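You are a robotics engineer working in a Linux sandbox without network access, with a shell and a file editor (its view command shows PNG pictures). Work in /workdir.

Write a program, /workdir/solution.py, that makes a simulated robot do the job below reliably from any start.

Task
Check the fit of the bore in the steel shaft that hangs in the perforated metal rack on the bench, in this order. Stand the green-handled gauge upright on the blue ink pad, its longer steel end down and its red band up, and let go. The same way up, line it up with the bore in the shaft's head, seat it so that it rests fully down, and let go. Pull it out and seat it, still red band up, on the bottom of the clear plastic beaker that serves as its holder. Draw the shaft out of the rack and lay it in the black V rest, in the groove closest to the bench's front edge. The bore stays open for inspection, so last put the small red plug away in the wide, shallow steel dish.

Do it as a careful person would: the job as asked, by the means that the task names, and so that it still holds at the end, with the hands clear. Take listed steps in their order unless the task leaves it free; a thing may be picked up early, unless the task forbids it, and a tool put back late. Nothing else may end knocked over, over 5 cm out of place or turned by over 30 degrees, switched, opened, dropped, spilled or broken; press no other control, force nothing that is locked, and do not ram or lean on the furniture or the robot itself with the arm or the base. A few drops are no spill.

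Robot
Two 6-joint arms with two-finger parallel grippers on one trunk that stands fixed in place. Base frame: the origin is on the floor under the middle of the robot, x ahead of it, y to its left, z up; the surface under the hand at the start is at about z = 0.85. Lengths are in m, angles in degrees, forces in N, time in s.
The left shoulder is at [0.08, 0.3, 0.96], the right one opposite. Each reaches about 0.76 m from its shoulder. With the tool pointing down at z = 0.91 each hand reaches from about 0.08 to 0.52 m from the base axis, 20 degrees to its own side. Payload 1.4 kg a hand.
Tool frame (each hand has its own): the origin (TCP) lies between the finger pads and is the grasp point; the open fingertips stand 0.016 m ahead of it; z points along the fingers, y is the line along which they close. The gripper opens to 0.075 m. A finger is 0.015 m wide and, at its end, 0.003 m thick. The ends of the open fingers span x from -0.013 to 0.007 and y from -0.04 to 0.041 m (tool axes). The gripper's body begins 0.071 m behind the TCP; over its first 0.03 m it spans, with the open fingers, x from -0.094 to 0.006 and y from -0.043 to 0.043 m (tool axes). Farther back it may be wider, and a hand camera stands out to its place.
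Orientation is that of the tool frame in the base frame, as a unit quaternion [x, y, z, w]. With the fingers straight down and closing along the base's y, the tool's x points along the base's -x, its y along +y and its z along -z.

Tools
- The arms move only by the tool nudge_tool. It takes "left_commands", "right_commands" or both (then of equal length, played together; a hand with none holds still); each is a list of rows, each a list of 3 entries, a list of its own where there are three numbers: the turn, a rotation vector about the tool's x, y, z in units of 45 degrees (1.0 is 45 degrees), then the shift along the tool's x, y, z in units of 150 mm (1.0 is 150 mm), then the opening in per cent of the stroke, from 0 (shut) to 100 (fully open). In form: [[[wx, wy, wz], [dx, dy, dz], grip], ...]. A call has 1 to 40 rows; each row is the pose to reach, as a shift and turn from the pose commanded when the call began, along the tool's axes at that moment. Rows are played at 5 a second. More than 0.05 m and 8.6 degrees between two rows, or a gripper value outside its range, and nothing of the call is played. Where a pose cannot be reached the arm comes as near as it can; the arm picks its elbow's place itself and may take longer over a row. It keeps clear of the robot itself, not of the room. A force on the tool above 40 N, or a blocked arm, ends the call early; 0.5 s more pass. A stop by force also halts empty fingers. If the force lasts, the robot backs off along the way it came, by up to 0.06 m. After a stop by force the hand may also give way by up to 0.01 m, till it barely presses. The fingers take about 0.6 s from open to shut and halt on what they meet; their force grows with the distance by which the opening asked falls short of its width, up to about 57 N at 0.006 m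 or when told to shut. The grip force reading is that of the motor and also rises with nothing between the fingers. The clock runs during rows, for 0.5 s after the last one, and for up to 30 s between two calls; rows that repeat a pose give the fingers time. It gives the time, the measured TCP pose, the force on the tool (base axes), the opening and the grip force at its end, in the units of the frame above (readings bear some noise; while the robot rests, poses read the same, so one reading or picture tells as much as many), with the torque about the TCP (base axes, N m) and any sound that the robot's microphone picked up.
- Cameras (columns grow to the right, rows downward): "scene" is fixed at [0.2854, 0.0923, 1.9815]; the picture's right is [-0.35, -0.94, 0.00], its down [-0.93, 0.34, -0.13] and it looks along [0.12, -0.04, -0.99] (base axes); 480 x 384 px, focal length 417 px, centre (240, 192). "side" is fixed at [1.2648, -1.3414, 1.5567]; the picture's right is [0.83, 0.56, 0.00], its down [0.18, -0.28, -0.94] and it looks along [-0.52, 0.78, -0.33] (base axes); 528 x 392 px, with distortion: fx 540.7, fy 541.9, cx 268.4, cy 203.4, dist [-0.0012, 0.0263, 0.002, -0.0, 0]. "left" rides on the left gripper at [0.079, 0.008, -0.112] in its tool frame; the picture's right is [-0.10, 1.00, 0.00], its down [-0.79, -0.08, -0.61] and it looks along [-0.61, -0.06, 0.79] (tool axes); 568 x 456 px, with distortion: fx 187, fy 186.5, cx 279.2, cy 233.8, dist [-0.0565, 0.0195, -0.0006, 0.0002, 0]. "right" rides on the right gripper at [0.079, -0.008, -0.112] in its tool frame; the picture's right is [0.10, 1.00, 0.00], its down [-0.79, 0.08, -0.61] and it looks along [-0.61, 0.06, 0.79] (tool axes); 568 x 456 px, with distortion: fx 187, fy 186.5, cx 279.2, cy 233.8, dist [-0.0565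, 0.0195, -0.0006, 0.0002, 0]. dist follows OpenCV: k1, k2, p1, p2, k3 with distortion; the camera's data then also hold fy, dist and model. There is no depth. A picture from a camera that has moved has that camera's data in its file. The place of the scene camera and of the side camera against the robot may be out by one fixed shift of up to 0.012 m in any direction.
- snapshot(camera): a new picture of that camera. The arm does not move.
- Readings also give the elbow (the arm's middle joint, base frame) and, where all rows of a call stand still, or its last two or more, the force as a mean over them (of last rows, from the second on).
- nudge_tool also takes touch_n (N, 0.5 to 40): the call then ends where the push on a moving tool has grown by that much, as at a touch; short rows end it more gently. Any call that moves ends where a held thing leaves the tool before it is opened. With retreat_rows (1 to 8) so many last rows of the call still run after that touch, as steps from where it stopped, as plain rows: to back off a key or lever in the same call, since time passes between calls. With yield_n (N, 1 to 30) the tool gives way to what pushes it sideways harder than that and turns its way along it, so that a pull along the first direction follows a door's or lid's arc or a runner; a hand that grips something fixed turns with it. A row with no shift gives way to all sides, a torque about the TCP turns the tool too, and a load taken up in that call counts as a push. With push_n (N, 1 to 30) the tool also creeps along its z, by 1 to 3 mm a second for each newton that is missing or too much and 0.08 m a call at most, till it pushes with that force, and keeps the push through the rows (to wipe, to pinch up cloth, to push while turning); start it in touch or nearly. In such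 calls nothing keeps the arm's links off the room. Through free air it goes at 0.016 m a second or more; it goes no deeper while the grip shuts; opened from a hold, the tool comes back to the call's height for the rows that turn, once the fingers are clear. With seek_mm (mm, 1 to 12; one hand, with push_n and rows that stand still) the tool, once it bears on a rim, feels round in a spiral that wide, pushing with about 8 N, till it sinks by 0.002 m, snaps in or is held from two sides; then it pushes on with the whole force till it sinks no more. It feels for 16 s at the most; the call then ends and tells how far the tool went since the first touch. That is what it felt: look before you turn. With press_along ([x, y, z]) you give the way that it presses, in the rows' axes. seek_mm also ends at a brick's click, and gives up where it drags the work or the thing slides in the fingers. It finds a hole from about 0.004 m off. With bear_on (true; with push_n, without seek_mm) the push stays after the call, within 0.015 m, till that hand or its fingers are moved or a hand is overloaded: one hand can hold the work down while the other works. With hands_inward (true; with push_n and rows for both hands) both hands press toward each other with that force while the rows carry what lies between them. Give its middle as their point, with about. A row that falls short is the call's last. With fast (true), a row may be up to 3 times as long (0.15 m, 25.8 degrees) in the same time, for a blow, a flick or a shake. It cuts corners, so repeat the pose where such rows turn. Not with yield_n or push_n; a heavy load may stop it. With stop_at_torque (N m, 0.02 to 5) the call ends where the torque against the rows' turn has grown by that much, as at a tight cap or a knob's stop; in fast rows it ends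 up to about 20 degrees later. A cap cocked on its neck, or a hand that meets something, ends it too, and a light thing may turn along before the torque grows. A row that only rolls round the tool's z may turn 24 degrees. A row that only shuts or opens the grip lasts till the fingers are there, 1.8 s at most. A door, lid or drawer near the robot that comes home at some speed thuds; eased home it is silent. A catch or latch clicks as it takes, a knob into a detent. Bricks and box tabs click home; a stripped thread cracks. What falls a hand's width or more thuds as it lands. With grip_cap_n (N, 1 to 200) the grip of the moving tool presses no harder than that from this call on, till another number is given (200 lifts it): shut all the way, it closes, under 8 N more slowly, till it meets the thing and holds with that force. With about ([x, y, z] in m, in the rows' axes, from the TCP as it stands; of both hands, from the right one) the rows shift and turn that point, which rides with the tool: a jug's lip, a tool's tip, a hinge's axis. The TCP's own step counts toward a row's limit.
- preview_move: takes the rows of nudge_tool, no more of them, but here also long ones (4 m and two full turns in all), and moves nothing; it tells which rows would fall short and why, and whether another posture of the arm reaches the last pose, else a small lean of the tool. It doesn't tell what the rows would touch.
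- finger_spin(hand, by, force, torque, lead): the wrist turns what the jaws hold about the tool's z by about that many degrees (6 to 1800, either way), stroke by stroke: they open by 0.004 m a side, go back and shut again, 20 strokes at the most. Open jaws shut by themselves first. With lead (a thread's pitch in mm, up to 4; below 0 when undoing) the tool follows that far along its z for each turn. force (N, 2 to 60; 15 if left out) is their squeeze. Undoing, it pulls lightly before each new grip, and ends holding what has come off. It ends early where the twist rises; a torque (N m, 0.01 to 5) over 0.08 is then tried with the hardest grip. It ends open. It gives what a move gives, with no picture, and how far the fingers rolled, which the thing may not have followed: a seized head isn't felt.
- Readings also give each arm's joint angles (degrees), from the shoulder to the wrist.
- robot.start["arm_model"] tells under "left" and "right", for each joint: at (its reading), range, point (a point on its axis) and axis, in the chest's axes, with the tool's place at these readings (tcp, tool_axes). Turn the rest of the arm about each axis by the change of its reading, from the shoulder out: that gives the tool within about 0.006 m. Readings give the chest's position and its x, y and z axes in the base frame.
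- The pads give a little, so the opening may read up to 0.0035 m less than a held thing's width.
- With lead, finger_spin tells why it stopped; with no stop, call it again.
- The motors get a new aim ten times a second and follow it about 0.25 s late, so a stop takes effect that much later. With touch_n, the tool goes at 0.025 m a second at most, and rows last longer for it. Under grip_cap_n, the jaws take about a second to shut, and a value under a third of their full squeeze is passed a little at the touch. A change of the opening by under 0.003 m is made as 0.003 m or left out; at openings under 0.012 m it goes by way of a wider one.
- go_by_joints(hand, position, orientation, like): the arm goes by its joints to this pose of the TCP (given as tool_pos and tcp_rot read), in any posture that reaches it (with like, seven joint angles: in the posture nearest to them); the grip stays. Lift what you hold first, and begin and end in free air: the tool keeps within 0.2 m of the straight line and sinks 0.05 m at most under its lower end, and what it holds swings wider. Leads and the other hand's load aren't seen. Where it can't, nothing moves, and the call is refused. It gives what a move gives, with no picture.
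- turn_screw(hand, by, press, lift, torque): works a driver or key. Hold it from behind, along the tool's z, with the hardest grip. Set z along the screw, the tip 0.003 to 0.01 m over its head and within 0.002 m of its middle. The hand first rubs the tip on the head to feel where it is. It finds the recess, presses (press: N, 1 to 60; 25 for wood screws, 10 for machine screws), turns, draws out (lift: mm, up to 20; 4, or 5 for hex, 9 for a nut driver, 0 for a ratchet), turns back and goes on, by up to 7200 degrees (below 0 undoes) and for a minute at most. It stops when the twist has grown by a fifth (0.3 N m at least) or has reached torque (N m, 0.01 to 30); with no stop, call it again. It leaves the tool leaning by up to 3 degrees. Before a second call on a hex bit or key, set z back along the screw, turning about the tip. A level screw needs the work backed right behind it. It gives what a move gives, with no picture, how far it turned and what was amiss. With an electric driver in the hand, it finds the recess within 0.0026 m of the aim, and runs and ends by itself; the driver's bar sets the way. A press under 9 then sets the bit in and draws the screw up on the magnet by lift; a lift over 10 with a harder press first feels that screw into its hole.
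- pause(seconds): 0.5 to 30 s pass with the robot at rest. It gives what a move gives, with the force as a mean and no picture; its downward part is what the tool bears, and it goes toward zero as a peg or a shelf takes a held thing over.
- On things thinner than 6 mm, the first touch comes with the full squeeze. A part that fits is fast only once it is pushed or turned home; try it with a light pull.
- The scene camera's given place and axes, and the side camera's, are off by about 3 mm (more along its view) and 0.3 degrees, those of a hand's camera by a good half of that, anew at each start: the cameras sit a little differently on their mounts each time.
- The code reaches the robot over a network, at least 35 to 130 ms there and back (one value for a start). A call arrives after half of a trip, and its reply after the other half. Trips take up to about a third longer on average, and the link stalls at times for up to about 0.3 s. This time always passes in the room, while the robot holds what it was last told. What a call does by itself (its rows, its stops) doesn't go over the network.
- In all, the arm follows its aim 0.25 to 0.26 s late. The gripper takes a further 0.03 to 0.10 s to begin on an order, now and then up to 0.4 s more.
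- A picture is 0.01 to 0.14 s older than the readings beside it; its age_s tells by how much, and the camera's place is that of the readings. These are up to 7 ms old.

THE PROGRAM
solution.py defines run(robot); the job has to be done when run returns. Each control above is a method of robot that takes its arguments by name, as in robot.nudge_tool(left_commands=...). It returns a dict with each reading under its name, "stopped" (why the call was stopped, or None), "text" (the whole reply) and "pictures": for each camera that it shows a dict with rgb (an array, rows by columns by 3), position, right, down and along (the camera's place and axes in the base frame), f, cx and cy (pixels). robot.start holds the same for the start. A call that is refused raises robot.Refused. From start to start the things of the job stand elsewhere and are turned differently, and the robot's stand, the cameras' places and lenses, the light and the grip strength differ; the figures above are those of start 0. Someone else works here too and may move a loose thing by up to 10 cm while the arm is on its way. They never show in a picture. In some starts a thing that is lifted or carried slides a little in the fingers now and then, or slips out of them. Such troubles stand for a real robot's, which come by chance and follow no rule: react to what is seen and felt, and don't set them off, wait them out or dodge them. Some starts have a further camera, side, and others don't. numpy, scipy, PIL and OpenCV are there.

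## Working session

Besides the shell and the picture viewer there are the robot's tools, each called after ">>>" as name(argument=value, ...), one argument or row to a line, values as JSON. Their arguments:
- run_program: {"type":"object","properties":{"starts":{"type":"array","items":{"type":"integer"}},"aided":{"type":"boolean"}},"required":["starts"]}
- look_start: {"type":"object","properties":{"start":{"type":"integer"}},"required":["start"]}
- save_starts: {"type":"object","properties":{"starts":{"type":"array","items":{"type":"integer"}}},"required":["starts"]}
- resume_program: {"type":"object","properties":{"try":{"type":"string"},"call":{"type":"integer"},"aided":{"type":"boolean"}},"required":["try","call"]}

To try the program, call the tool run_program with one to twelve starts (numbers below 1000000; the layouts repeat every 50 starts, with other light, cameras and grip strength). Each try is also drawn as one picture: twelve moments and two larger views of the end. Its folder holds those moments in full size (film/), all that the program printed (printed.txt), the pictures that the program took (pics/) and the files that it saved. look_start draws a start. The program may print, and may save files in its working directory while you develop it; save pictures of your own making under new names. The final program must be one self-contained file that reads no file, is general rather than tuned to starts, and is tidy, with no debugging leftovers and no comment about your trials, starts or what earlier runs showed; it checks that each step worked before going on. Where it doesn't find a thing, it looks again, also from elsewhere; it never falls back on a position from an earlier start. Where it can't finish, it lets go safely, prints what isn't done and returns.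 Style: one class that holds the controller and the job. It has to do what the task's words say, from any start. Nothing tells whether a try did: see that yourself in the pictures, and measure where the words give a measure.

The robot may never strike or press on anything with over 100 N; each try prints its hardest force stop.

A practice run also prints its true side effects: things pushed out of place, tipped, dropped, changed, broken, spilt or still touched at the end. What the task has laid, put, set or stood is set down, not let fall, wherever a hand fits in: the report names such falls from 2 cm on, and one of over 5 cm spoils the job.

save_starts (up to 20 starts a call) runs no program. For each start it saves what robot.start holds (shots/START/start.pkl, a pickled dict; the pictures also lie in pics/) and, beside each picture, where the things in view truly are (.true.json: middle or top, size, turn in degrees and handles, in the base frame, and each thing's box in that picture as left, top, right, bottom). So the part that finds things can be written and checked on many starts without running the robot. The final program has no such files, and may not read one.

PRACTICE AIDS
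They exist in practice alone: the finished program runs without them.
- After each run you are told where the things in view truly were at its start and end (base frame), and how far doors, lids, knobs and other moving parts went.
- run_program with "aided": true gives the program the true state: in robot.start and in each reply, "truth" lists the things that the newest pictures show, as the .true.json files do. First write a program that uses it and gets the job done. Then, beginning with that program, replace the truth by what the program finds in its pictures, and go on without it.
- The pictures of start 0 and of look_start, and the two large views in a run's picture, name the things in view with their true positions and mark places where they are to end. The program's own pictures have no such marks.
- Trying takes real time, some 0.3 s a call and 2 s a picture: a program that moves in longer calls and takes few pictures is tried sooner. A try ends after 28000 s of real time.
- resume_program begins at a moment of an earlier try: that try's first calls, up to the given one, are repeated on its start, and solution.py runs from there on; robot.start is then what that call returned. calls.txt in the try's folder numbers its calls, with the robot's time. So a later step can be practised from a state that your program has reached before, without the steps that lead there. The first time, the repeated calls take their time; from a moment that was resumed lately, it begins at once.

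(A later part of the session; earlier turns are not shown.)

View /workdir/v/a.png

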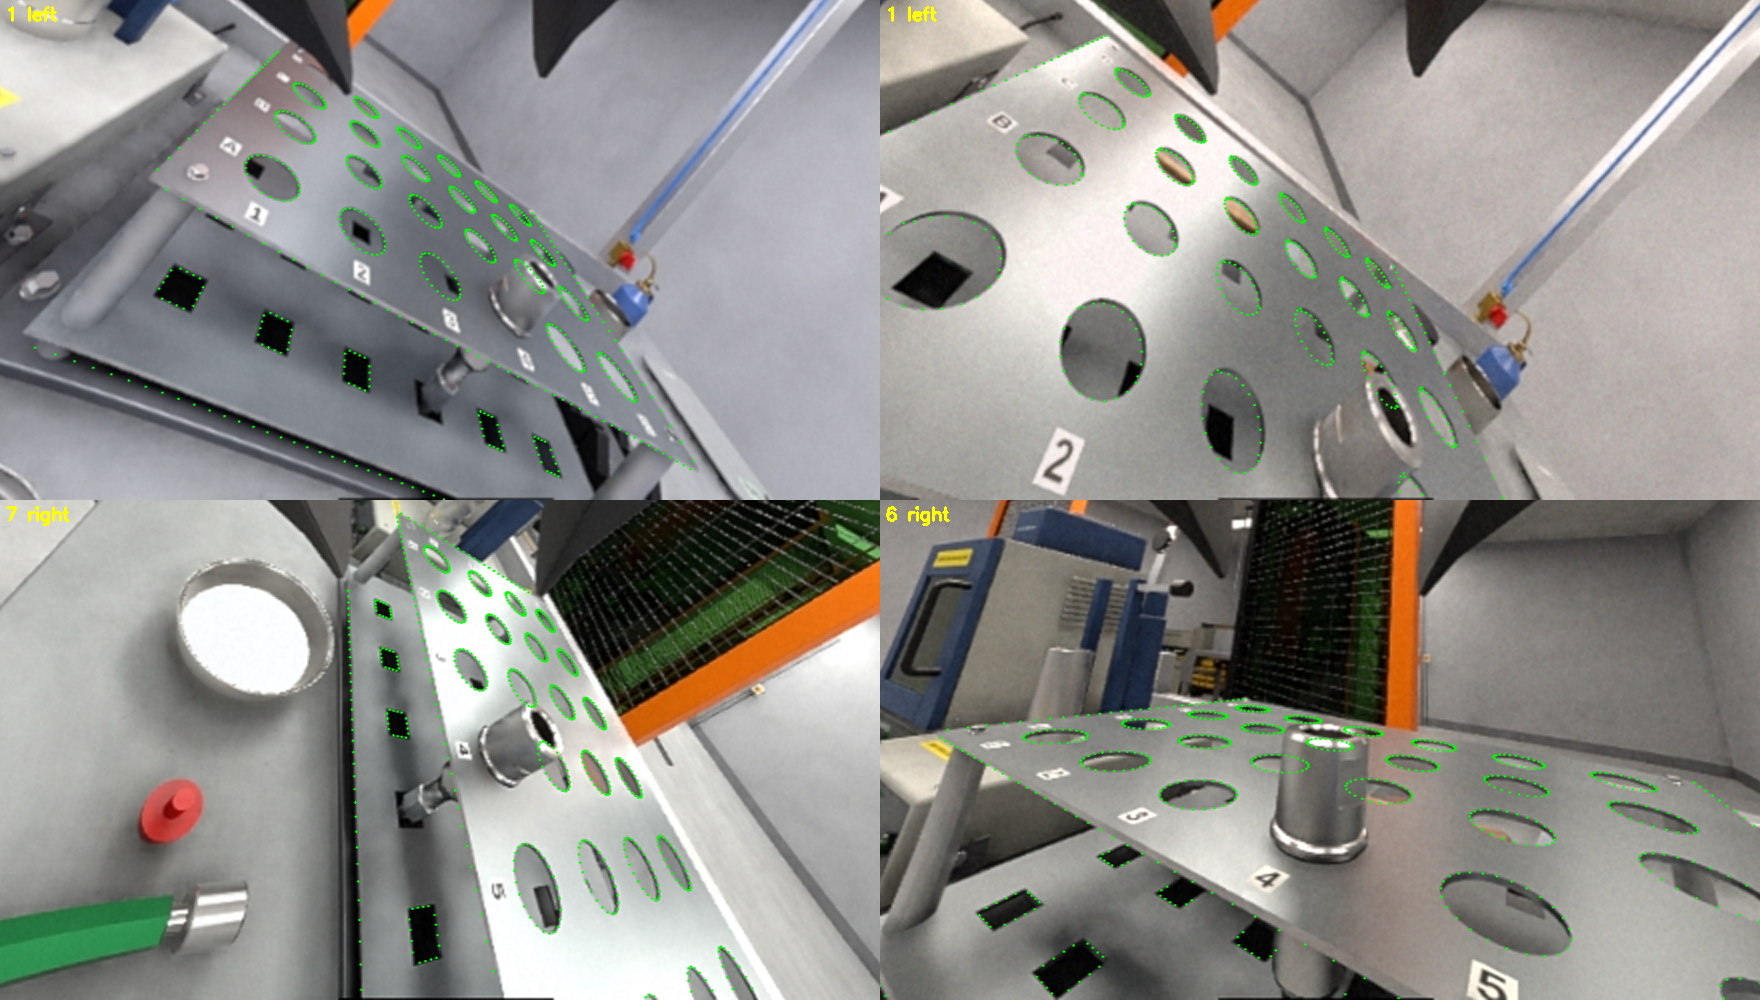

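```bash
cd /workdir; ls; ls src dev runs; wc -l src/*; cat src/a_geometry.py src/b_things.py
```

```text
dev
pics
runs
shots
solution.py
src
start0
v
dev:
__pycache__
build.py
cam.py
dbg.py
fit.py
job.py
kin.py
lib.py
meas.py
mont.py
rackfit.py
sheet.py
show.py
table.py

runs:
004_start0
005_start0
006_start0
007_start0
007_start1
007_start3
008_start0
009_start0
010_start0
011_start12
011_start21
011_start3
011_start38

src:
a_geometry.py
b_things.py
c_vision.py
d_motion.py
e_survey.py
  203 src/a_geometry.py
   45 src/b_things.py
  205 src/c_vision.py
  299 src/d_motion.py
   35 src/e_survey.py
  787 total
"""Plug-gauge check of a shaft's bore with a two-armed robot.

The rack's grid of holes serves as the measuring frame: the fixed camera and both arms are
calibrated on it, things are found by fitting their outlines to the pictures, and grips and
paths are chosen by testing reach and clearance.  Poses are 4 x 4 matrices in metres; a
thing's frame has its origin in the middle of its foot and z along its axis.
"""
import heapq
import itertools
from types import SimpleNamespace as Record

import cv2
import numpy as np
from scipy.optimize import least_squares
from scipy.spatial.transform import Rotation

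DEG = np.pi / 180
HANDS = {"left": 1, "right": -1}
OTHER = {"left": "right", "right": "left"}

# The arm: link offsets, joint ranges, and how far each joint trails its command.
SHOULDER, UPPER_ARM, FOREARM, WRIST = 0.02, 0.264, (-0.06, 0.0, 0.245), 0.074
TOOL = (0.044, 0.0, 0.1663)
ELBOW_STRAIGHT = np.arctan2(-FOREARM[0], FOREARM[2])
JOINT_LOW = np.array([-110, -70, 22, -88, -88, -118]) * DEG
JOINT_HIGH = np.array([110, 118, 165, 88, 88, 118]) * DEG
JOINT_DRAG = np.array([0.2, 0.55, 0.35, 0.35, 0.2, 0.2]) * DEG
JOINT_STIFFNESS = np.array([80.0, 80.0, 80.0, 10.0, 10.0, 10.0])
STROKE = 0.075

# An arm's errors: six joint zeros, the shift of its foot, the turn and shift of its camera.
ERROR_MEAN = np.r_[np.array([0, 0.5, 0, 1.5, 0, 0]) * DEG, np.zeros(9)]
ERROR_SPREAD = np.r_[np.array([0.6, 0.6, 0.7, 3, 2.5, 4]) * DEG, 0.012, 0.012, 0.004,
                     [0.15 * DEG] * 3, [0.0015] * 3]
SCENE_SPREAD = np.r_[[0.3 * DEG] * 3, [0.006] * 3]
SIGHTING_SPREAD = np.r_[[0.25 * DEG] * 3, [0.001] * 3]

# Where a hand stops to calibrate: reach, height, then swing, yaw, pitch and roll in degrees.
CALIBRATION_STOPS = [(0.52, 1.14, 12, -35, 30, -60), (0.58, 1.12, 0, 0, 20, 0),
                     (0.47, 1.13, -12, 25, 42, 60), (0.32, 1.08, 20, -45, 52, 0)]

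# What the gripper hides from its camera: a finger's corners and the edge of the body.
FINGER_HULL = np.array([(0.009, -0.002, 0.018), (0.009, 0.005, 0.018), (-0.012, -0.002, 0.018),
                        (0.009, -0.002, -0.075), (0.009, 0.024, -0.075),
                        (-0.09, -0.002, -0.071), (-0.09, 0.024, -0.071)])
BODY_EDGE = (0.006, 0.0, -0.064)

# Balls (x, y, z, radius) that cover a finger, from its inner face outward, and the hand.
FINGER_BALLS = np.array(
    [(x, r * 0.7, z, r) for z, r, xs in [(0.0135, 0.0025, (0.004, -0.007)),
                                         (0.000, 0.004, (0.003, -0.011)),
                                         (-0.016, 0.006, (0.001, -0.021)),
                                         (-0.036, 0.009, (-0.002, -0.020, -0.038)),
                                         (-0.062, 0.016, (-0.008, -0.036, -0.064))] for x in xs])
HAND_BALLS = np.array(
    [(x, y, -0.084, 0.018) for x in (-0.012, -0.044, -0.077) for y in (-0.03, 0.03)]
    + [(-0.044, 0, -0.118, 0.036), (-0.044, 0, -0.166, 0.04), (0.086, 0, -0.123, 0.022)]
    + [(x, 0, -0.127, 0.011) for x in (0.01, 0.032, 0.054)])


def shift(offset):
    """Poses that shift by the given vectors."""
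    offset = np.asarray(offset, float)
    pose = np.tile(np.eye(4), offset.shape[:-1] + (1, 1))
    pose[..., :3, 3] = offset
    return pose


def turn(axis, angle):
    """Poses that turn about the axis "x", "y" or "z"."""
    angle = np.asarray(angle, float)
    i, j = {"x": (1, 2), "y": (2, 0), "z": (0, 1)}[axis]
    pose = np.tile(np.eye(4), angle.shape + (1, 1))
    pose[..., i, i] = pose[..., j, j] = np.cos(angle)
    pose[..., j, i] = np.sin(angle)
    pose[..., i, j] = -np.sin(angle)
    return pose


def twist(six):
    """Poses from a rotation vector followed by a shift."""
    six = np.asarray(six, float)
    pose = shift(six[..., 3:])
    turns = Rotation.from_rotvec(six[..., :3].reshape(-1, 3)).as_matrix()
    pose[..., :3, :3] = turns.reshape(six.shape[:-1] + (3, 3))
    return pose


def untwist(pose):
    """The rotation vectors and shifts of poses."""
    turns = Rotation.from_matrix(pose[..., :3, :3].reshape(-1, 3, 3)).as_rotvec()
    return np.concatenate([turns.reshape(pose.shape[:-2] + (3,)), pose[..., :3, 3]], -1)


def inverse(pose):
    return np.linalg.inv(pose)


def place(pose):
    return pose[..., :3, 3]


def axis_of(pose):
    return pose[..., :3, 2]


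def carry(pose, points):
    """Points (..., n, 3) given in the frames of poses (..., 4, 4), in the outer frame."""
    return points @ np.swapaxes(pose[..., :3, :3], -1, -2) + pose[..., None, :3, 3]


def length(vector):
    return np.linalg.norm(vector, axis=-1)


def lift(height):
    return shift(np.multiply.outer(height, [0, 0, 1.0]))


def aim(point, yaw, pitch, roll=0.0):
    """A tool pose: pitch counts downward from level, and at roll 0 the camera hangs below."""
    return shift(point) @ turn("z", yaw) @ turn("y", np.pi / 2 + pitch) @ turn("z", roll)


def between(first, last, count):
    """Poses along the straight way from first to last, without the first."""
    return first @ twist(np.outer(np.arange(1, count + 1) / count, untwist(inverse(first) @ last)))


def combinations(*ranges):
    return [grid.ravel() for grid in np.meshgrid(*ranges, indexing="ij")]


def links(joints):
    """The frames of the six joints and of the tool, from the arm's foot."""
    frames = [turn("z", joints[..., 0])]
    offsets = [(SHOULDER, 0, 0), (0, 0, UPPER_ARM), FOREARM, (0, 0, WRIST), (0, 0, 0)]
    for index, (offset, axis) in enumerate(zip(offsets, "yyyxz"), 1):
        frames.append(frames[-1] @ shift(offset) @ turn(axis, joints[..., index]))
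    return frames + [frames[-1] @ shift(TOOL)]


def solve_joints(pose):
    """The joint angles, elbow up, for tool poses from the arm's foot."""
    wrist = place(pose) - pose[..., :3, :3] @ TOOL
    swing = np.arctan2(wrist[..., 1], wrist[..., 0])
    rest = turn("z", -swing) @ pose
    dip = np.arctan2(-rest[..., 2, 2], rest[..., 0, 2]) + np.pi / 2
    out = np.hypot(wrist[..., 0], wrist[..., 1]) - SHOULDER - WRIST * np.sin(dip)
    up = wrist[..., 2] - WRIST * np.cos(dip)
    fore = length(FOREARM)
    bend = np.arccos(np.clip((out ** 2 + up ** 2 - UPPER_ARM ** 2 - fore ** 2)
                             / (2 * UPPER_ARM * fore), -1, 1))
    lean = np.arctan2(out, up) - np.arctan2(fore * np.sin(bend), UPPER_ARM + fore * np.cos(bend))
    elbow = bend + ELBOW_STRAIGHT
    return np.stack([swing, lean, elbow, dip - lean - elbow,
                     -np.arcsin(np.clip(rest[..., 1, 2], -1, 1)),
                     np.arctan2(rest[..., 1, 0], rest[..., 1, 1])], -1)


def arm_balls(joints, gap, load=None):
    """Centres and radii of the balls that cover an arm, and its load if it has one."""
    frames = links(joints)
    finger = FINGER_BALLS + [0, gap / 2, 0, 0]
    parts = [(frames[1], [(0, 0, z, 0.045) for z in (0.13, 0.2, UPPER_ARM)]),
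             (frames[2], [(FOREARM[0], 0, z, 0.038) for z in (0.05, 0.115, 0.18)]),
             (frames[3], [(0, 0, 0, 0.042), (-0.06, 0, WRIST, 0.04), (-0.05, 0, 0.03, 0.03)]),
             (frames[6], np.vstack([HAND_BALLS, finger, finger * [1, -1, 1, 1]]))]
    if load is not None:
        parts.append((frames[6], load))
    parts = [(frame, np.asarray(balls)) for frame, balls in parts]
    return (np.concatenate([carry(frame, balls[:, :3]) for frame, balls in parts], -2),
            np.concatenate([balls[:, 3] for _, balls in parts]))


def box(low, high):
    """An obstacle: a box square to the base."""
    low, high = np.array(low), np.array(high)
    return Record(inward=shift(-(low + high) / 2), half=(high - low) / 2, ring=None)


def tube(pose, radius, bottom, top, hollow=None):
    """An obstacle: a cylinder about the z of a pose, hollow out to the given radius."""
    ring = 0.0 if hollow is None else (radius + hollow) / 2
    return Record(inward=inverse(pose @ lift((bottom + top) / 2)), ring=ring,
                  half=np.array([radius - ring, (top - bottom) / 2]))


def distance_to(solid, points):
    """Signed distances of points from an obstacle."""
    local = carry(solid.inward, points.reshape(-1, 3)).T
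    if solid.ring is not None:
        local = np.stack([np.hypot(local[0], local[1]) - solid.ring, local[2]])
    beyond = np.abs(local) - solid.half[:, None]
    outside = np.sqrt((np.maximum(beyond, 0) ** 2).sum(0))
    return (outside + np.minimum(beyond.max(0), 0)).reshape(points.shape[:-1])


def apart(points, centres, radii):
    """The distances of points from the nearest of some balls."""
    squares = ((points ** 2).sum(-1)[..., None] + (centres ** 2).sum(-1)[..., None, :]
               - 2 * points @ np.swapaxes(centres, -1, -2))
    return (np.sqrt(np.maximum(squares, 0)) - radii).min(-1)


# The bench and the rack.
BENCH, RACK_TOP = 0.85, 0.991
RACK_GRID, HOLE_PITCH, HOLE_RADIUS = (4, 6), (0.085, 0.08), 0.0215

# Round things, section by section: (bottom, top, radius at the bottom, radius at the top).
SHAPES = {
    "gauge": [(0.0, 0.030, 0.0125, 0.0125), (0.030, 0.040, 0.005, 0.005),
              (0.040, 0.116, 0.0098, 0.0098), (0.116, 0.124, 0.007, 0.007),
              (0.124, 0.137, 0.013, 0.013)],
    "shaft": [(0.0, 0.027, 0.005, 0.005), (0.027, 0.050, 0.012, 0.012),
              (0.050, 0.082, 0.009, 0.009), (0.082, 0.125, 0.016, 0.016),
              (0.125, 0.133, 0.0195, 0.0195), (0.133, 0.138, 0.0235, 0.0235),
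              (0.138, 0.180, 0.0215, 0.0215)],
    "plug": [(0.0, 0.017, 0.013, 0.013), (0.017, 0.020, 0.017, 0.017),
             (0.020, 0.034, 0.006, 0.006)],
    "beaker": [(0.0, 0.085, 0.027, 0.033)],
    "dish": [(0.0, 0.042, 0.06, 0.074)],
}
PAD_SIZE, PAD_TOP = (0.096, 0.058), 0.014

# The V rest, from the middle of its front groove: each row's y, and its height over the bench.
REST_ROWS, GROOVE_PITCH, BLOCK_THICKNESS = ((0.054, 0.043), (-0.063, 0.030)), 0.06, 0.022


def solids_of(name, pose):
    """The obstacles that stand for a thing."""
    if name == "pad":
        lid = box((-0.056, -0.036, 0), (0.056, 0.11, 0.016))
        lid.inward = lid.inward @ inverse(pose)
        return [lid]
    if name == "rest":
        low, high = place(pose) - [0.03, 0.011, 0], place(pose) + [0.15, 0.011, 0]
        return [box(low + [-0.004, -0.09, 0], high + [0, 0.07, 0.004])] + [
            box(low + [0, y, 0], high + [0, y, height]) for y, height in REST_ROWS]
    return [tube(pose, max(radii), bottom, top, min(radii) - 0.003 if len(SHAPES[name]) == 1
                 else None) for bottom, top, *radii in SHAPES[name]]


def balls_of(name, pose):
    """Balls (x, y, z, radius) that cover a thing."""
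    balls = np.array([(0, 0, z, radius + 0.002) for bottom, top, radius, _ in SHAPES[name]
                      for z in np.linspace(bottom, top, 3 + int((top - bottom) / 0.02))[1:-1]])
    return np.c_[carry(pose, balls[:, :3]), balls[:, 3]]
```

```bash
cd /workdir; cat src/c_vision.py src/d_motion.py src/e_survey.py
```

```text
def new_view(picture):
    """A picture with its camera's pose (x right, y down, z along) and lens."""
    pose = shift(picture["position"])
    axes = np.array([picture["right"], picture["down"], picture["along"]], float).T
    pose[:3, :3] = Rotation.from_matrix(axes).as_matrix()
    rgb = np.asarray(picture["rgb"], np.uint8)
    return Record(rgb=rgb, pose=pose, free=np.ones(rgb.shape[:2], np.uint8), fields={},
                  focal=np.array([picture["f"], picture.get("fy", picture["f"])]),
                  centre=np.array([picture["cx"], picture["cy"]]) - 0.5,
                  lens=np.array(picture.get("dist", np.zeros(5)), float))


def project(view, points):
    """The pixels of points; those that the lens can't show land far outside the picture."""
    local = (points - place(view.pose)) @ view.pose[:3, :3]
    depth = np.maximum(local[..., 2], 1e-3)
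    x, y = np.clip(local[..., 0] / depth, -4, 4), np.clip(local[..., 1] / depth, -4, 4)
    if view.lens.any():
        k1, k2, p1, p2, k3 = view.lens
        r2 = x * x + y * y
        grow = 1 + r2 * (k1 + r2 * (k2 + r2 * k3))
        x, y = (x * grow + 2 * p1 * x * y + p2 * (r2 + 2 * x * x),
                y * grow + 2 * p2 * x * y + p1 * (r2 + 2 * y * y))
    pixels = np.stack([x, y], -1) * view.focal + view.centre
    return np.where(local[..., 2:] > 0.01, np.clip(pixels, -9999, 9999), -9999).astype(np.float32)


def unproject(view, pixels, height):
    """Where the rays of pixels meet a level plane; NaN where they don't."""
    normal = (np.asarray(pixels, float).reshape(-1, 1, 2) - view.centre) / view.focal
    normal = cv2.undistortPoints(normal, np.eye(3), view.lens).reshape(-1, 2)
    rays = np.c_[normal, np.ones(len(normal))] @ view.pose[:3, :3].T
    reach = (height - view.pose[2, 3]) / np.where(rays[:, 2] < -1e-3, rays[:, 2], np.nan)
    return place(view.pose) + rays * reach[:, None]


def sample(image, pixels, method=cv2.INTER_LINEAR):
    """The image at pixels (m, n, 2); zero outside it."""
    return np.concatenate([cv2.remap(image, part, None, method)
                           for part in np.array_split(pixels, 1 + len(pixels) // 30000)])


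def tint(view, colour):
    """How strongly each pixel is "red", "green" or "blue", whatever the light's cast."""
    image = np.log(cv2.GaussianBlur(view.rgb.astype(np.float32), (0, 0), 0.6) + 12)
    image -= np.median((image - image.mean(2, keepdims=True))[::4, ::4], axis=(0, 1))
    channel = ["red", "green", "blue"].index(colour)
    return image[..., channel] - np.delete(image, channel, 2).mean(2)


def edges(view, kind):
    """A view's field of edges, of the kind "all", "faint" or a colour."""
    if kind not in view.fields:
        if kind in ("all", "faint"):
            image = np.log(view.rgb.astype(np.float32) + 25).mean(2)
            floor = 0.012 if kind == "all" else 0.005
        else:
            image, floor = np.clip(tint(view, kind), 0, 0.5).astype(np.float32), 0.04
        image = cv2.GaussianBlur(image, (0, 0), 0.8)
        slope = np.dstack([cv2.Sobel(image, -1, 1, 0), cv2.Sobel(image, -1, 0, 1)]) / 8
        slope *= view.free[..., None]
        gx, gy = slope[..., 0], slope[..., 1]
        power = gx * gx + gy * gy
        weight = power / (cv2.dilate(power, np.ones((3, 3))) + 1e-12) / (power + floor ** 2)
        view.fields[kind] = Record(slope=slope, floor=floor, blurred={},
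                                   grain=np.dstack([gx * gx - gy * gy, 2 * gx * gy])
                                   * weight[..., None])
    return view.fields[kind]


def trace(term, trials):
    """A term's outline in its view: pixels, unit normals and weights for each trial.

    A term is (view, kind of edges, function); the function gives, for trial parameters,
    points on the outline, the outline's directions there, and their weights.
    """
    view, _, function = term
    points, directions, weights = function(trials)
    pixels = project(view, points)
    along = project(view, points + 0.001 * directions) - pixels
    normals = along[..., ::-1] * [-1, 1] / (length(along)[..., None] + 1e-6)
    return pixels, normals, weights * sample(view.free, pixels, cv2.INTER_NEAREST)


def agreement(terms, trials, blur, doubt=0.0):
    """How well each trial's outlines lie along edges, from about 0 to 1."""
    total, count = 0.0, 1e-6 + doubt
    for term in terms:
        field = edges(*term[:2])
        if blur not in field.blurred:
            field.blurred[blur] = (cv2.GaussianBlur(field.grain, (0, 0), blur)
                                   * float(np.sqrt(1 + blur * blur / 1.2)))
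        pixels, normals, weights = trace(term, trials)
        grain, (nx, ny) = sample(field.blurred[blur], pixels), np.moveaxis(normals, -1, 0)
        match = grain[..., 0] * (nx * nx - ny * ny) + grain[..., 1] * 2 * nx * ny
        total, count = total + (match * weights).sum(-1), count + weights.sum(-1)
    return total / count


def search(terms, spread, blurs=(5, 3, 2, 1, 0.6), crowd=600, seed=0):
    """The parameters, about zero within their spread, whose outlines lie best on edges."""
    random, elite = np.random.default_rng(seed), 24
    trials = spread * random.standard_normal((4 * crowd, len(spread)))
    trials[0] = 0
    doubt = 0.2 * sum(trace(term, trials[:1])[2].sum() for term in terms)
    for blur in np.repeat(blurs, 2):
        merit = agreement(terms, trials, blur, doubt) - 0.004 * ((trials / spread) ** 2).sum(1)
        best = trials[np.argsort(-merit)[:elite]]
        a, b, c, d = random.integers(0, elite, (4, crowd))
        trials = (best[np.minimum(a, b)] + 0.5 * (best[c] - best[d]) * random.random((crowd, 1))
                  + 0.03 * blur * spread * random.standard_normal((crowd, len(spread)))
                  * random.random((crowd, 1)))
        trials[:elite] = best
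    return best[0]


def nearest_edges(field, pixels, normals, reach):
    """For points of an outline: how far along the normal an edge lies, and how clear it is."""
    steps = np.arange(-reach, reach + 0.01, 0.5)
    slope = sample(field.slope, (pixels[:, None] + normals[:, None] * steps[:, None])
                   .astype(np.float32), cv2.INTER_CUBIC)
    across = np.abs((slope * normals[:, None]).sum(-1))
    inner = across[:, 1:-1]
    peak = ((inner >= across[:, :-2]) & (inner > across[:, 2:])
            & (inner > 0.88 * length(slope)[:, 1:-1]))
    merit = peak * inner / (inner + 2 * field.floor) * np.exp(-(steps[1:-1] / reach) ** 2)
    index = merit.argmax(1) + 1
    before, top, after = (across[np.arange(len(index)), index + k] for k in (-1, 0, 1))
    fine = 0.25 * np.clip((before - after) / np.minimum(before - 2 * top + after, -1e-9), -2, 2)
    return steps[index] + fine, (merit.max(1) > 0) * top ** 2 / (top ** 2 + field.floor ** 2)


def refine(terms, found, spread, reaches=(4, 3, 2.5, 2, 2)):
    """Draws outlines onto the nearest edges; gives the parameters and the share that fits."""
    size = len(spread)
    for reach in reaches:
        rows = []
        for term in terms:
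            pixels, normals, weights = trace(term, found + np.vstack([0 * spread,
                                                                      np.diag(spread / 100)]))
            slopes = 100 * ((pixels[1:] - pixels[0]) * normals[0]).sum(-1).T
            misses, clear = nearest_edges(edges(*term[:2]), pixels[0], normals[0], reach)
            rows.append((slopes, misses, clear, weights[0] * (np.abs(slopes).max(1) < 200)))
        slopes, misses, clear, weights = map(np.concatenate, zip(*rows))
        step = np.zeros(size)
        for _ in range(4):
            trust = weights * clear / (1 + ((misses - slopes @ step) / (0.25 * reach)) ** 2)
            step = np.linalg.solve(slopes.T @ (slopes * trust[:, None]) + np.eye(size),
                                   slopes.T @ (trust * misses) - found / spread)
        found = found + step * spread
    fitting = np.abs(misses - slopes @ step) < 1
    return found, (weights * clear * fitting).sum() / (weights.sum() + 3)


def circle(count):
    """Unit radii and tangents round a level circle."""
    angle = (np.arange(count) + 0.5) * 2 * np.pi / count
    return (np.c_[np.cos(angle), np.sin(angle), 0 * angle],
            np.c_[-np.sin(angle), np.cos(angle), 0 * angle])


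def rack_term(view, holes, pivot, count=16):
    """The rack's holes in a view; the parameters move the camera about a pivot."""
    radii, tangents = circle(count)
    away = holes - place(view.pose)
    far = (away[:, :2] / length(away[:, :2])[:, None]) @ radii[:, :2].T > 0.2
    points = (holes[:, None] + HOLE_RADIUS * radii - far[..., None] * [0, 0, 0.0015]).reshape(-1, 3)
    weights = (np.where(far, 0.5, 1) * np.minimum(1, length(away).min() / length(away))[:, None]
               ).ravel()
    shown = sample(view.free, project(view, points)[None], cv2.INTER_NEAREST)[0] > 0
    points, weights = points[shown], weights[shown]
    tangents = np.tile(tangents, (len(holes), 1))[shown]

    def function(trials):
        back = shift(pivot) @ inverse(twist(trials)) @ shift(-pivot)
        return carry(back, points), carry(back, tangents) - place(back)[:, None], weights
    return view, "all", function


def sight_rack(view, holes, pivot, spread, seed=0):
    """Corrects a view's pose so that the rack's holes fit; gives the pose and how well."""
    if sample(view.free, project(view, holes)[None], cv2.INTER_NEAREST).sum() < 5:
        return view.pose, 0.0
    found = search([rack_term(view, holes, pivot)], spread, seed=seed)
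    found, quality = refine([rack_term(view, holes, pivot, 32)], found, spread)
    return shift(pivot) @ twist(found) @ shift(-pivot) @ view.pose, quality


def find_rack(view):
    """The middles of the rack's holes as the fixed camera sees them, and how clear they are."""
    step = 0.0025
    xs, ys = np.arange(0.4, 1.25, step), np.arange(-0.6, 0.7, step)
    centres = np.c_[(*combinations(xs, ys), np.full(len(xs) * len(ys), RACK_TOP))]
    radii, tangents = circle(12)
    term = (view, "all", lambda trials: (trials[:, None] + HOLE_RADIUS * radii, tangents, 1.0))
    shown = sample(view.free, project(view, centres)[:, None], cv2.INTER_NEAREST)[:, 0]
    merit = ((agreement([term], centres, 0.8, 2.0) - 0.15) * shown).reshape(len(xs), len(ys))
    grid = np.c_[tuple(combinations(*map(range, RACK_GRID)))] * HOLE_PITCH
    cells = np.rint(grid / step).astype(int)
    rows, columns = merit.shape - cells.max(0)
    total = sum(merit[i:i + rows, j:j + columns] for i, j in cells)
    i, j = np.unravel_index(total.argmax(), total.shape)
    return np.c_[grid + [xs[i], ys[j]], np.full(len(grid), RACK_TOP)], total.max()


class Setback(Exception):
    """A step went wrong; the job looks at the bench again and takes it up afresh."""


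class BoreCheck:
    """The controller of both arms, and the job."""

    def __init__(self, robot):
        self.robot = robot
        self.readings = robot.start
        self.random = np.random.default_rng(0)
        self.holes = None
        self.scene_fix = np.eye(4)
        self.things = {}
        self.arms = {}
        chest = np.array(robot.start["chest position"])
        for hand, side in HANDS.items():
            self.arms[hand] = Record(
                foot=shift(chest + [0.06, 0.3 * side, 0]), error=ERROR_MEAN.copy(), sightings=[],
                bias=np.zeros(6), drag=np.zeros(6), weight=0.0, opening=STROKE, load=None)
            self.adopt_pose(hand)

    # Where the arms are.

    def read_pose(self, hand):
        """The tool's pose as the motors tell it."""
        pose = shift(self.readings[hand + "_tool_pos"])
        pose[:3, :3] = Rotation.from_quat(self.readings[hand + "_tcp_rot"]).as_matrix()
        return pose

    def read_joints(self, hand):
        return solve_joints(inverse(self.arms[hand].foot) @ self.read_pose(hand))

    def pose_at(self, hand, joints, error=None):
        """The tool's true pose at these joint readings."""
        error = self.arms[hand].error if error is None else error
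        return shift(error[6:9]) @ self.arms[hand].foot @ links(joints + error[:6])[-1]

    def tool(self, hand):
        return self.pose_at(hand, self.read_joints(hand))

    def joints_for(self, hand, pose):
        """The joint readings at which the tool truly has this pose."""
        arm = self.arms[hand]
        return solve_joints(inverse(shift(arm.error[6:9]) @ arm.foot) @ pose) - arm.error[:6]

    @staticmethod
    def slack(joints):
        """How far joint angles stay inside their ranges."""
        return np.minimum(joints - JOINT_LOW, JOINT_HIGH - joints).min(-1)

    def gap(self, hand):
        return self.readings[hand + "_finger_gap"]

    # Moving.

    def command_for(self, hand, joints, lead, weight):
        """The poses to ask for, so that the soft joints come to rest at these angles."""
        frames = links(joints)
        axes = np.stack([frame[..., :3, k] for frame, k in zip(frames, (2, 1, 1, 1, 0, 2))], -2)
        levers = np.stack([place(frames[-1]) - place(frame) for frame in frames[:6]], -2)
        sag = np.cross(axes, levers)[..., 2] * np.asarray(weight)[..., None] / JOINT_STIFFNESS
        low = JOINT_LOW - 6 * DEG * (np.arange(6) == 2)
        return self.arms[hand].foot @ links(np.clip(joints + lead + sag, low, JOINT_HIGH))[-1]

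    def adopt_pose(self, hand):
        """Takes the arm's present pose as its aim."""
        arm = self.arms[hand]
        arm.aim = self.read_joints(hand)
        arm.command = self.command_for(hand, arm.aim, arm.bias + JOINT_DRAG * arm.drag, arm.weight)

    def call(self, control, **arguments):
        reply = getattr(self.robot, control)(**arguments)
        if "left_tool_pos" in reply:
            self.readings = reply
        return reply

    def play(self, paths, weights=None, **options):
        """Plays rows of joint angles, one list for each hand; False if the robot stopped."""
        count = max(map(len, paths.values()))
        plans = {}
        for hand, path in paths.items():
            arm = self.arms[hand]
            path = np.vstack([path] + [path[-1]] * (count - len(path)))
            leads = []
            for step in np.diff(np.vstack([arm.aim, path]), axis=0):
                arm.drag = np.clip(arm.drag + step / (0.25 * DEG), -1, 1)
                arm.bias = arm.bias * np.exp(-np.abs(step) / (15 * DEG))
                leads.append(arm.bias + JOINT_DRAG * arm.drag)
            weight = (weights or {}).get(hand, arm.weight)
            plans[hand] = self.command_for(hand, path, np.array(leads),
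                                           np.linspace(arm.weight, weight, count + 1)[1:])
            arm.aim, arm.weight = path[-1], weight
        for first in range(0, count, 40):
            commands = {}
            for hand, poses in plans.items():
                arm, poses = self.arms[hand], poses[first:first + 40]
                commands[hand + "_commands"] = [
                    [(row[:3] / (45 * DEG)).tolist(), (row[3:] / 0.15).tolist(),
                     float(100 * arm.opening / STROKE)]
                    for row in untwist(inverse(arm.command) @ poses)]
                arm.command = poses[-1]
            reply = self.call("nudge_tool", **commands, **options)
            if reply["stopped"] or any("out of reach" in key for key in reply):
                for hand in plans:
                    self.adopt_pose(hand)
                return False
        return True

    def pace(self, hand, path, speed):
        """Rows along a way of joint angles, eased at both ends, at a speed in m/s at most."""
        path = np.vstack([self.arms[hand].aim, path])
        marks = np.linspace(0, len(path) - 1, 12 * len(path) - 11)
        path = np.column_stack([np.interp(marks, range(len(path)), column) for column in path.T])
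        poses = links(path)[-1]
        steps = untwist(inverse(poses[:-1]) @ poses[1:])
        turning = np.maximum(length(steps[:, :3]), np.abs(np.diff(path, axis=0)).max(1))
        rows = np.r_[0, np.cumsum(np.maximum(length(steps[:, 3:]) / (speed / 5),
                                             turning / min(5.5 * DEG, speed * 0.9)) + 1e-9)]
        count = int(np.ceil(rows[-1])) + (2 if rows[-1] > 2 else 0)
        ease = np.minimum(1, np.minimum(np.arange(1, count + 1), np.arange(count, 0, -1)) / 3)
        marks = np.cumsum(ease) / ease.sum() * rows[-1]
        return np.column_stack([np.interp(marks, rows, column) for column in path.T])

    def follow(self, hand, path, speed):
        if not self.play({hand: self.pace(hand, path, speed)}):
            raise Setback(f"the {hand} arm was stopped: {self.readings['stopped']}")

    def glide(self, hand, pose, speed=0.05):
        """Takes the tool straight to a pose."""
        path = self.joints_for(hand, between(self.pose_at(hand, self.arms[hand].aim), pose, 12))
        if self.slack(path).min() < -3 * DEG:
            raise Setback(f"the {hand} arm can't reach")
        self.follow(hand, path, speed)

    def miss(self, hand):
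        """How far the tool rests from where it was sent."""
        return place(self.tool(hand)) - place(self.pose_at(hand, self.arms[hand].aim))

    def settle(self, hand, across=0.0015, height=0.004, tries=6):
        """Corrects the command in free air until the tool rests where it was sent."""
        arm = self.arms[hand]
        for _ in range(tries):
            miss, joints = self.miss(hand), self.read_joints(hand)
            if length(miss[:2]) < across and abs(miss[2]) < height:
                return
            goal, arm.aim = arm.aim, joints
            arm.bias = arm.bias + 0.6 * np.clip(goal - joints, -2 * DEG, 2 * DEG)
            if not self.play({hand: [goal, goal]}):
                raise Setback(f"the {hand} arm was stopped: {self.readings['stopped']}")

    def open_to(self, hand, opening, **options):
        """Sets the fingers' opening and gives them time."""
        self.arms[hand].opening = opening
        self.play({hand: [self.arms[hand].aim] * 5}, **options)

    def reset_command(self, hand):
        """Makes the robot's idea of the commanded pose agree with the program's."""
        command = self.arms[hand].command
        self.call("go_by_joints", hand=hand, position=place(command).tolist(),
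                  orientation=Rotation.from_matrix(command[:3, :3]).as_quat().tolist(),
                  like=list(self.readings[hand + "_joint angles"]))

    # Keeping clear.

    def obstacles(self, ignore=()):
        """The furniture, and the things that no hand holds."""
        solids = [box((-1, -2, 0), (2, 2, BENCH)), box((-1, -0.15, 0), (0.13, 0.15, 3)),
                  box((-1, -0.5, 0), (0.13, 0.5, 0.92))]
        if self.holes is None:
            return solids + [box((0.5, -2, 0), (2, 2, 1.05))]
        (front, right, _), (back, left, _) = self.holes.min(0), self.holes.max(0)
        solids += [box((front - 0.057, right - 0.06, 0), (back + 0.06, left + 0.06, RACK_TOP)),
                   box((front - 0.057, right - 0.085, 0), (back, right, BENCH + 0.012)),
                   box((front - 0.075, left + 0.07, 0), (2, 2, 0.96)),
                   box((front + 0.02, left + 0.09, 0), (2, 2, 1.5)),
                   box((front + 0.18, -2, 0), (2, right, 1.0))]
        held = [arm.load.name for arm in self.arms.values() if arm.load]
        for name, pose in self.things.items():
            if name not in held and name not in ignore:
                solids += solids_of(name, pose)
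        return solids

    def balls(self, hand, joints, gap, load=None):
        arm = self.arms[hand]
        if load:
            load = balls_of(load.name, inverse(load.grip))
        centres, radii = arm_balls(joints + arm.error[:6], gap, load)
        return centres + place(arm.foot) + arm.error[6:9], radii

    def clearance(self, hand, joints, gap, solids, load=None, other=True):
        """The room that an arm has at each set of joint angles; the fingertips need less."""
        centres, radii = self.balls(hand, joints, gap, load)
        room = np.min([distance_to(solid, centres) for solid in solids], 0)
        if other:
            arm = self.arms[OTHER[hand]]
            others, sizes = self.balls(OTHER[hand], self.read_joints(OTHER[hand]),
                                       self.gap(OTHER[hand]), arm.load if other == "laden" else None)
            room = np.minimum(room, apart(centres, others, sizes))
        return ((room - radii) / np.clip(radii / 0.009, 0.3, 1)).min(-1)

    def route(self, hand, goal):
        """Joint angles that lead round all obstacles to the goal."""
        arm, solids = self.arms[hand], self.obstacles()

        def room(joints):
            return self.clearance(hand, joints, self.gap(hand), solids, arm.load, "laden")

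        ends = np.array([arm.aim, goal])
        at_ends = room(ends) - 0.003

        def free(joints):
            allowed = at_ends + 0.06 * np.abs(joints[:, None] - ends).max(-1)
            return room(joints) > np.minimum(allowed.min(1), 0.025)

        for scatter in (0.2, 0.35, 0.5):
            share = np.clip(self.random.uniform(-0.3, 1.3, (120, 1)), 0, 1)
            nodes = ends[0] + share * (ends[1] - ends[0]) + scatter * self.random.random((120, 1)) \
                * (self.random.standard_normal((120, 6)) * 0.7 + [0, -1, -0.7, 0.7, 0, 0])
            nodes = nodes[self.slack(nodes) > 0]
            nodes = np.vstack([ends, nodes[free(nodes)]])
            spans = length((nodes[:, None] - nodes) * [1, 1, 0.8, 0.5, 0.4, 0.25])
            queue, reached = [(0.0, 0.0, (0,))], set()
            while queue:
                _, cost, path = heapq.heappop(queue)
                if path[-1] in reached:
                    continue
                if len(path) > 1:
                    first, last = nodes[list(path[-2:])]
                    count = 2 + int(np.abs(last - first).max() / (1.5 * DEG))
                    if not free(np.linspace(first, last, count)).all():
                        continue
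                if path[-1] == 1:
                    return nodes[list(path[1:])]
                reached.add(path[-1])
                for node in set(range(len(nodes))) - reached:
                    further = cost + spans[path[-1], node] + 0.05
                    heapq.heappush(queue, (further + spans[node, 1], further, path + (node,)))
        raise Setback(f"the {hand} arm has no free way")

    def travel(self, hand, pose):
        """Takes the tool to a pose by a free way."""
        speed = 0.1 if self.arms[hand].load else 0.16
        self.follow(hand, self.route(hand, self.joints_for(hand, pose)), speed)

    def park(self, hand):
        side = HANDS[hand]
        pose = aim([0.28, 0.56 * side, 1.15], 50 * DEG * side, 45 * DEG)
        if length(place(self.tool(hand)) - place(pose)) > 0.04:
            self.travel(hand, pose)

    # Looking.

    def look(self, camera):
        """A new picture, with the camera's true pose as far as it is known."""
        view = new_view(self.call("snapshot", camera=camera)["pictures"][camera])
        view.camera = camera
        if camera in HANDS:
            view.joints = self.read_joints(camera)
            view.mount = inverse(self.arms[camera].foot @ links(view.joints)[-1]) @ view.pose
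            view.pose = view.mount
            for side in (1, -1):
                finger = (FINGER_HULL + [0, self.gap(camera) / 2, 0]) * [1, side, 1]
                cv2.fillConvexPoly(view.free, cv2.convexHull(
                    project(view, finger).astype(np.int32)), 0)
            view.free[int(project(view, np.array(BODY_EDGE))[1]):] = 0
            view.pose = self.camera_pose(view, self.arms[camera].error)
        else:
            view.pose = self.scene_fix @ view.pose
        return view

    def camera_pose(self, view, error):
        return self.pose_at(view.camera, view.joints, error) @ view.mount @ twist(error[9:])

    def sight(self, view):
        """Fixes a hand's view on the rack's holes and calibrates that arm with it."""
        arm = self.arms[view.camera]
        spread = np.r_[[1, 1, 1], [0.003] * 3] * np.r_[[DEG] * 3, [1] * 3]
        spread *= (3.0, 1.5, 1.0)[min(len(arm.sightings), 2)]
        pivot = place(self.pose_at(view.camera, view.joints))
        for seed in range(4):
            pose, quality = sight_rack(view, self.holes, pivot, spread * (1 + seed / 4), seed)
            if quality > 0.55:
                break
        else:
            return False
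        view.pose = pose
        arm.sightings.append(Record(camera=view.camera, joints=view.joints, mount=view.mount,
                                    pose=pose))

        def misses(error):
            return np.concatenate(
                [untwist(inverse(seen.pose) @ self.camera_pose(seen, error)) / SIGHTING_SPREAD
                 for seen in arm.sightings] + [(error - ERROR_MEAN) / ERROR_SPREAD])
        arm.error = least_squares(misses, arm.error, x_scale=ERROR_SPREAD, loss="soft_l1",
                                  f_scale=2).x
        return True

    def wake(self):
        """Raises both hands, finds the rack and calibrates the cameras on it."""
        self.play({hand: self.pace(hand, self.joints_for(
            hand, lift(np.linspace(0.01, 0.08, 8)) @ self.tool(hand)), 0.1) for hand in HANDS})
        for waypoint in ([0.36, 0.3, 1.1, 0], [0.28, 0.56, 1.15, 50 * DEG]):
            self.play({hand: self.pace(hand, [self.joints_for(hand, aim(
                np.multiply(waypoint[:3], [1, side, 1]), waypoint[3] * side, 45 * DEG))], 0.16)
                for hand, side in HANDS.items()})
        for hand in HANDS:
            self.reset_command(hand)
        view = self.look("scene")
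        self.holes, _ = find_rack(view)
        pose, quality = sight_rack(view, self.holes, place(view.pose), SCENE_SPREAD)
        self.scene_fix = pose @ inverse(view.pose)
        view.pose = pose
        views = [view]
        for hand in HANDS:
            views += self.calibrate(hand)
        return views

    def calibrate(self, hand):
        """Shows a hand's camera the rack from several sides."""
        side, foot = HANDS[hand], place(self.arms[hand].foot)
        bearing = np.arctan2(*(self.holes[:6].mean(0) + [0.08, 0, 0] - foot)[1::-1])
        views = []
        for reach, height, swing, yaw, pitch, roll in CALIBRATION_STOPS:
            swing = bearing + side * swing * DEG
            point = [foot[0] + reach * np.cos(swing), foot[1] + reach * np.sin(swing), height]
            self.travel(hand, aim(point, swing + side * yaw * DEG, pitch * DEG, side * roll * DEG))
            self.play({hand: [self.arms[hand].aim]})
            views.append(self.look(hand))
            self.sight(views[-1])
        self.park(hand)
        return views
```

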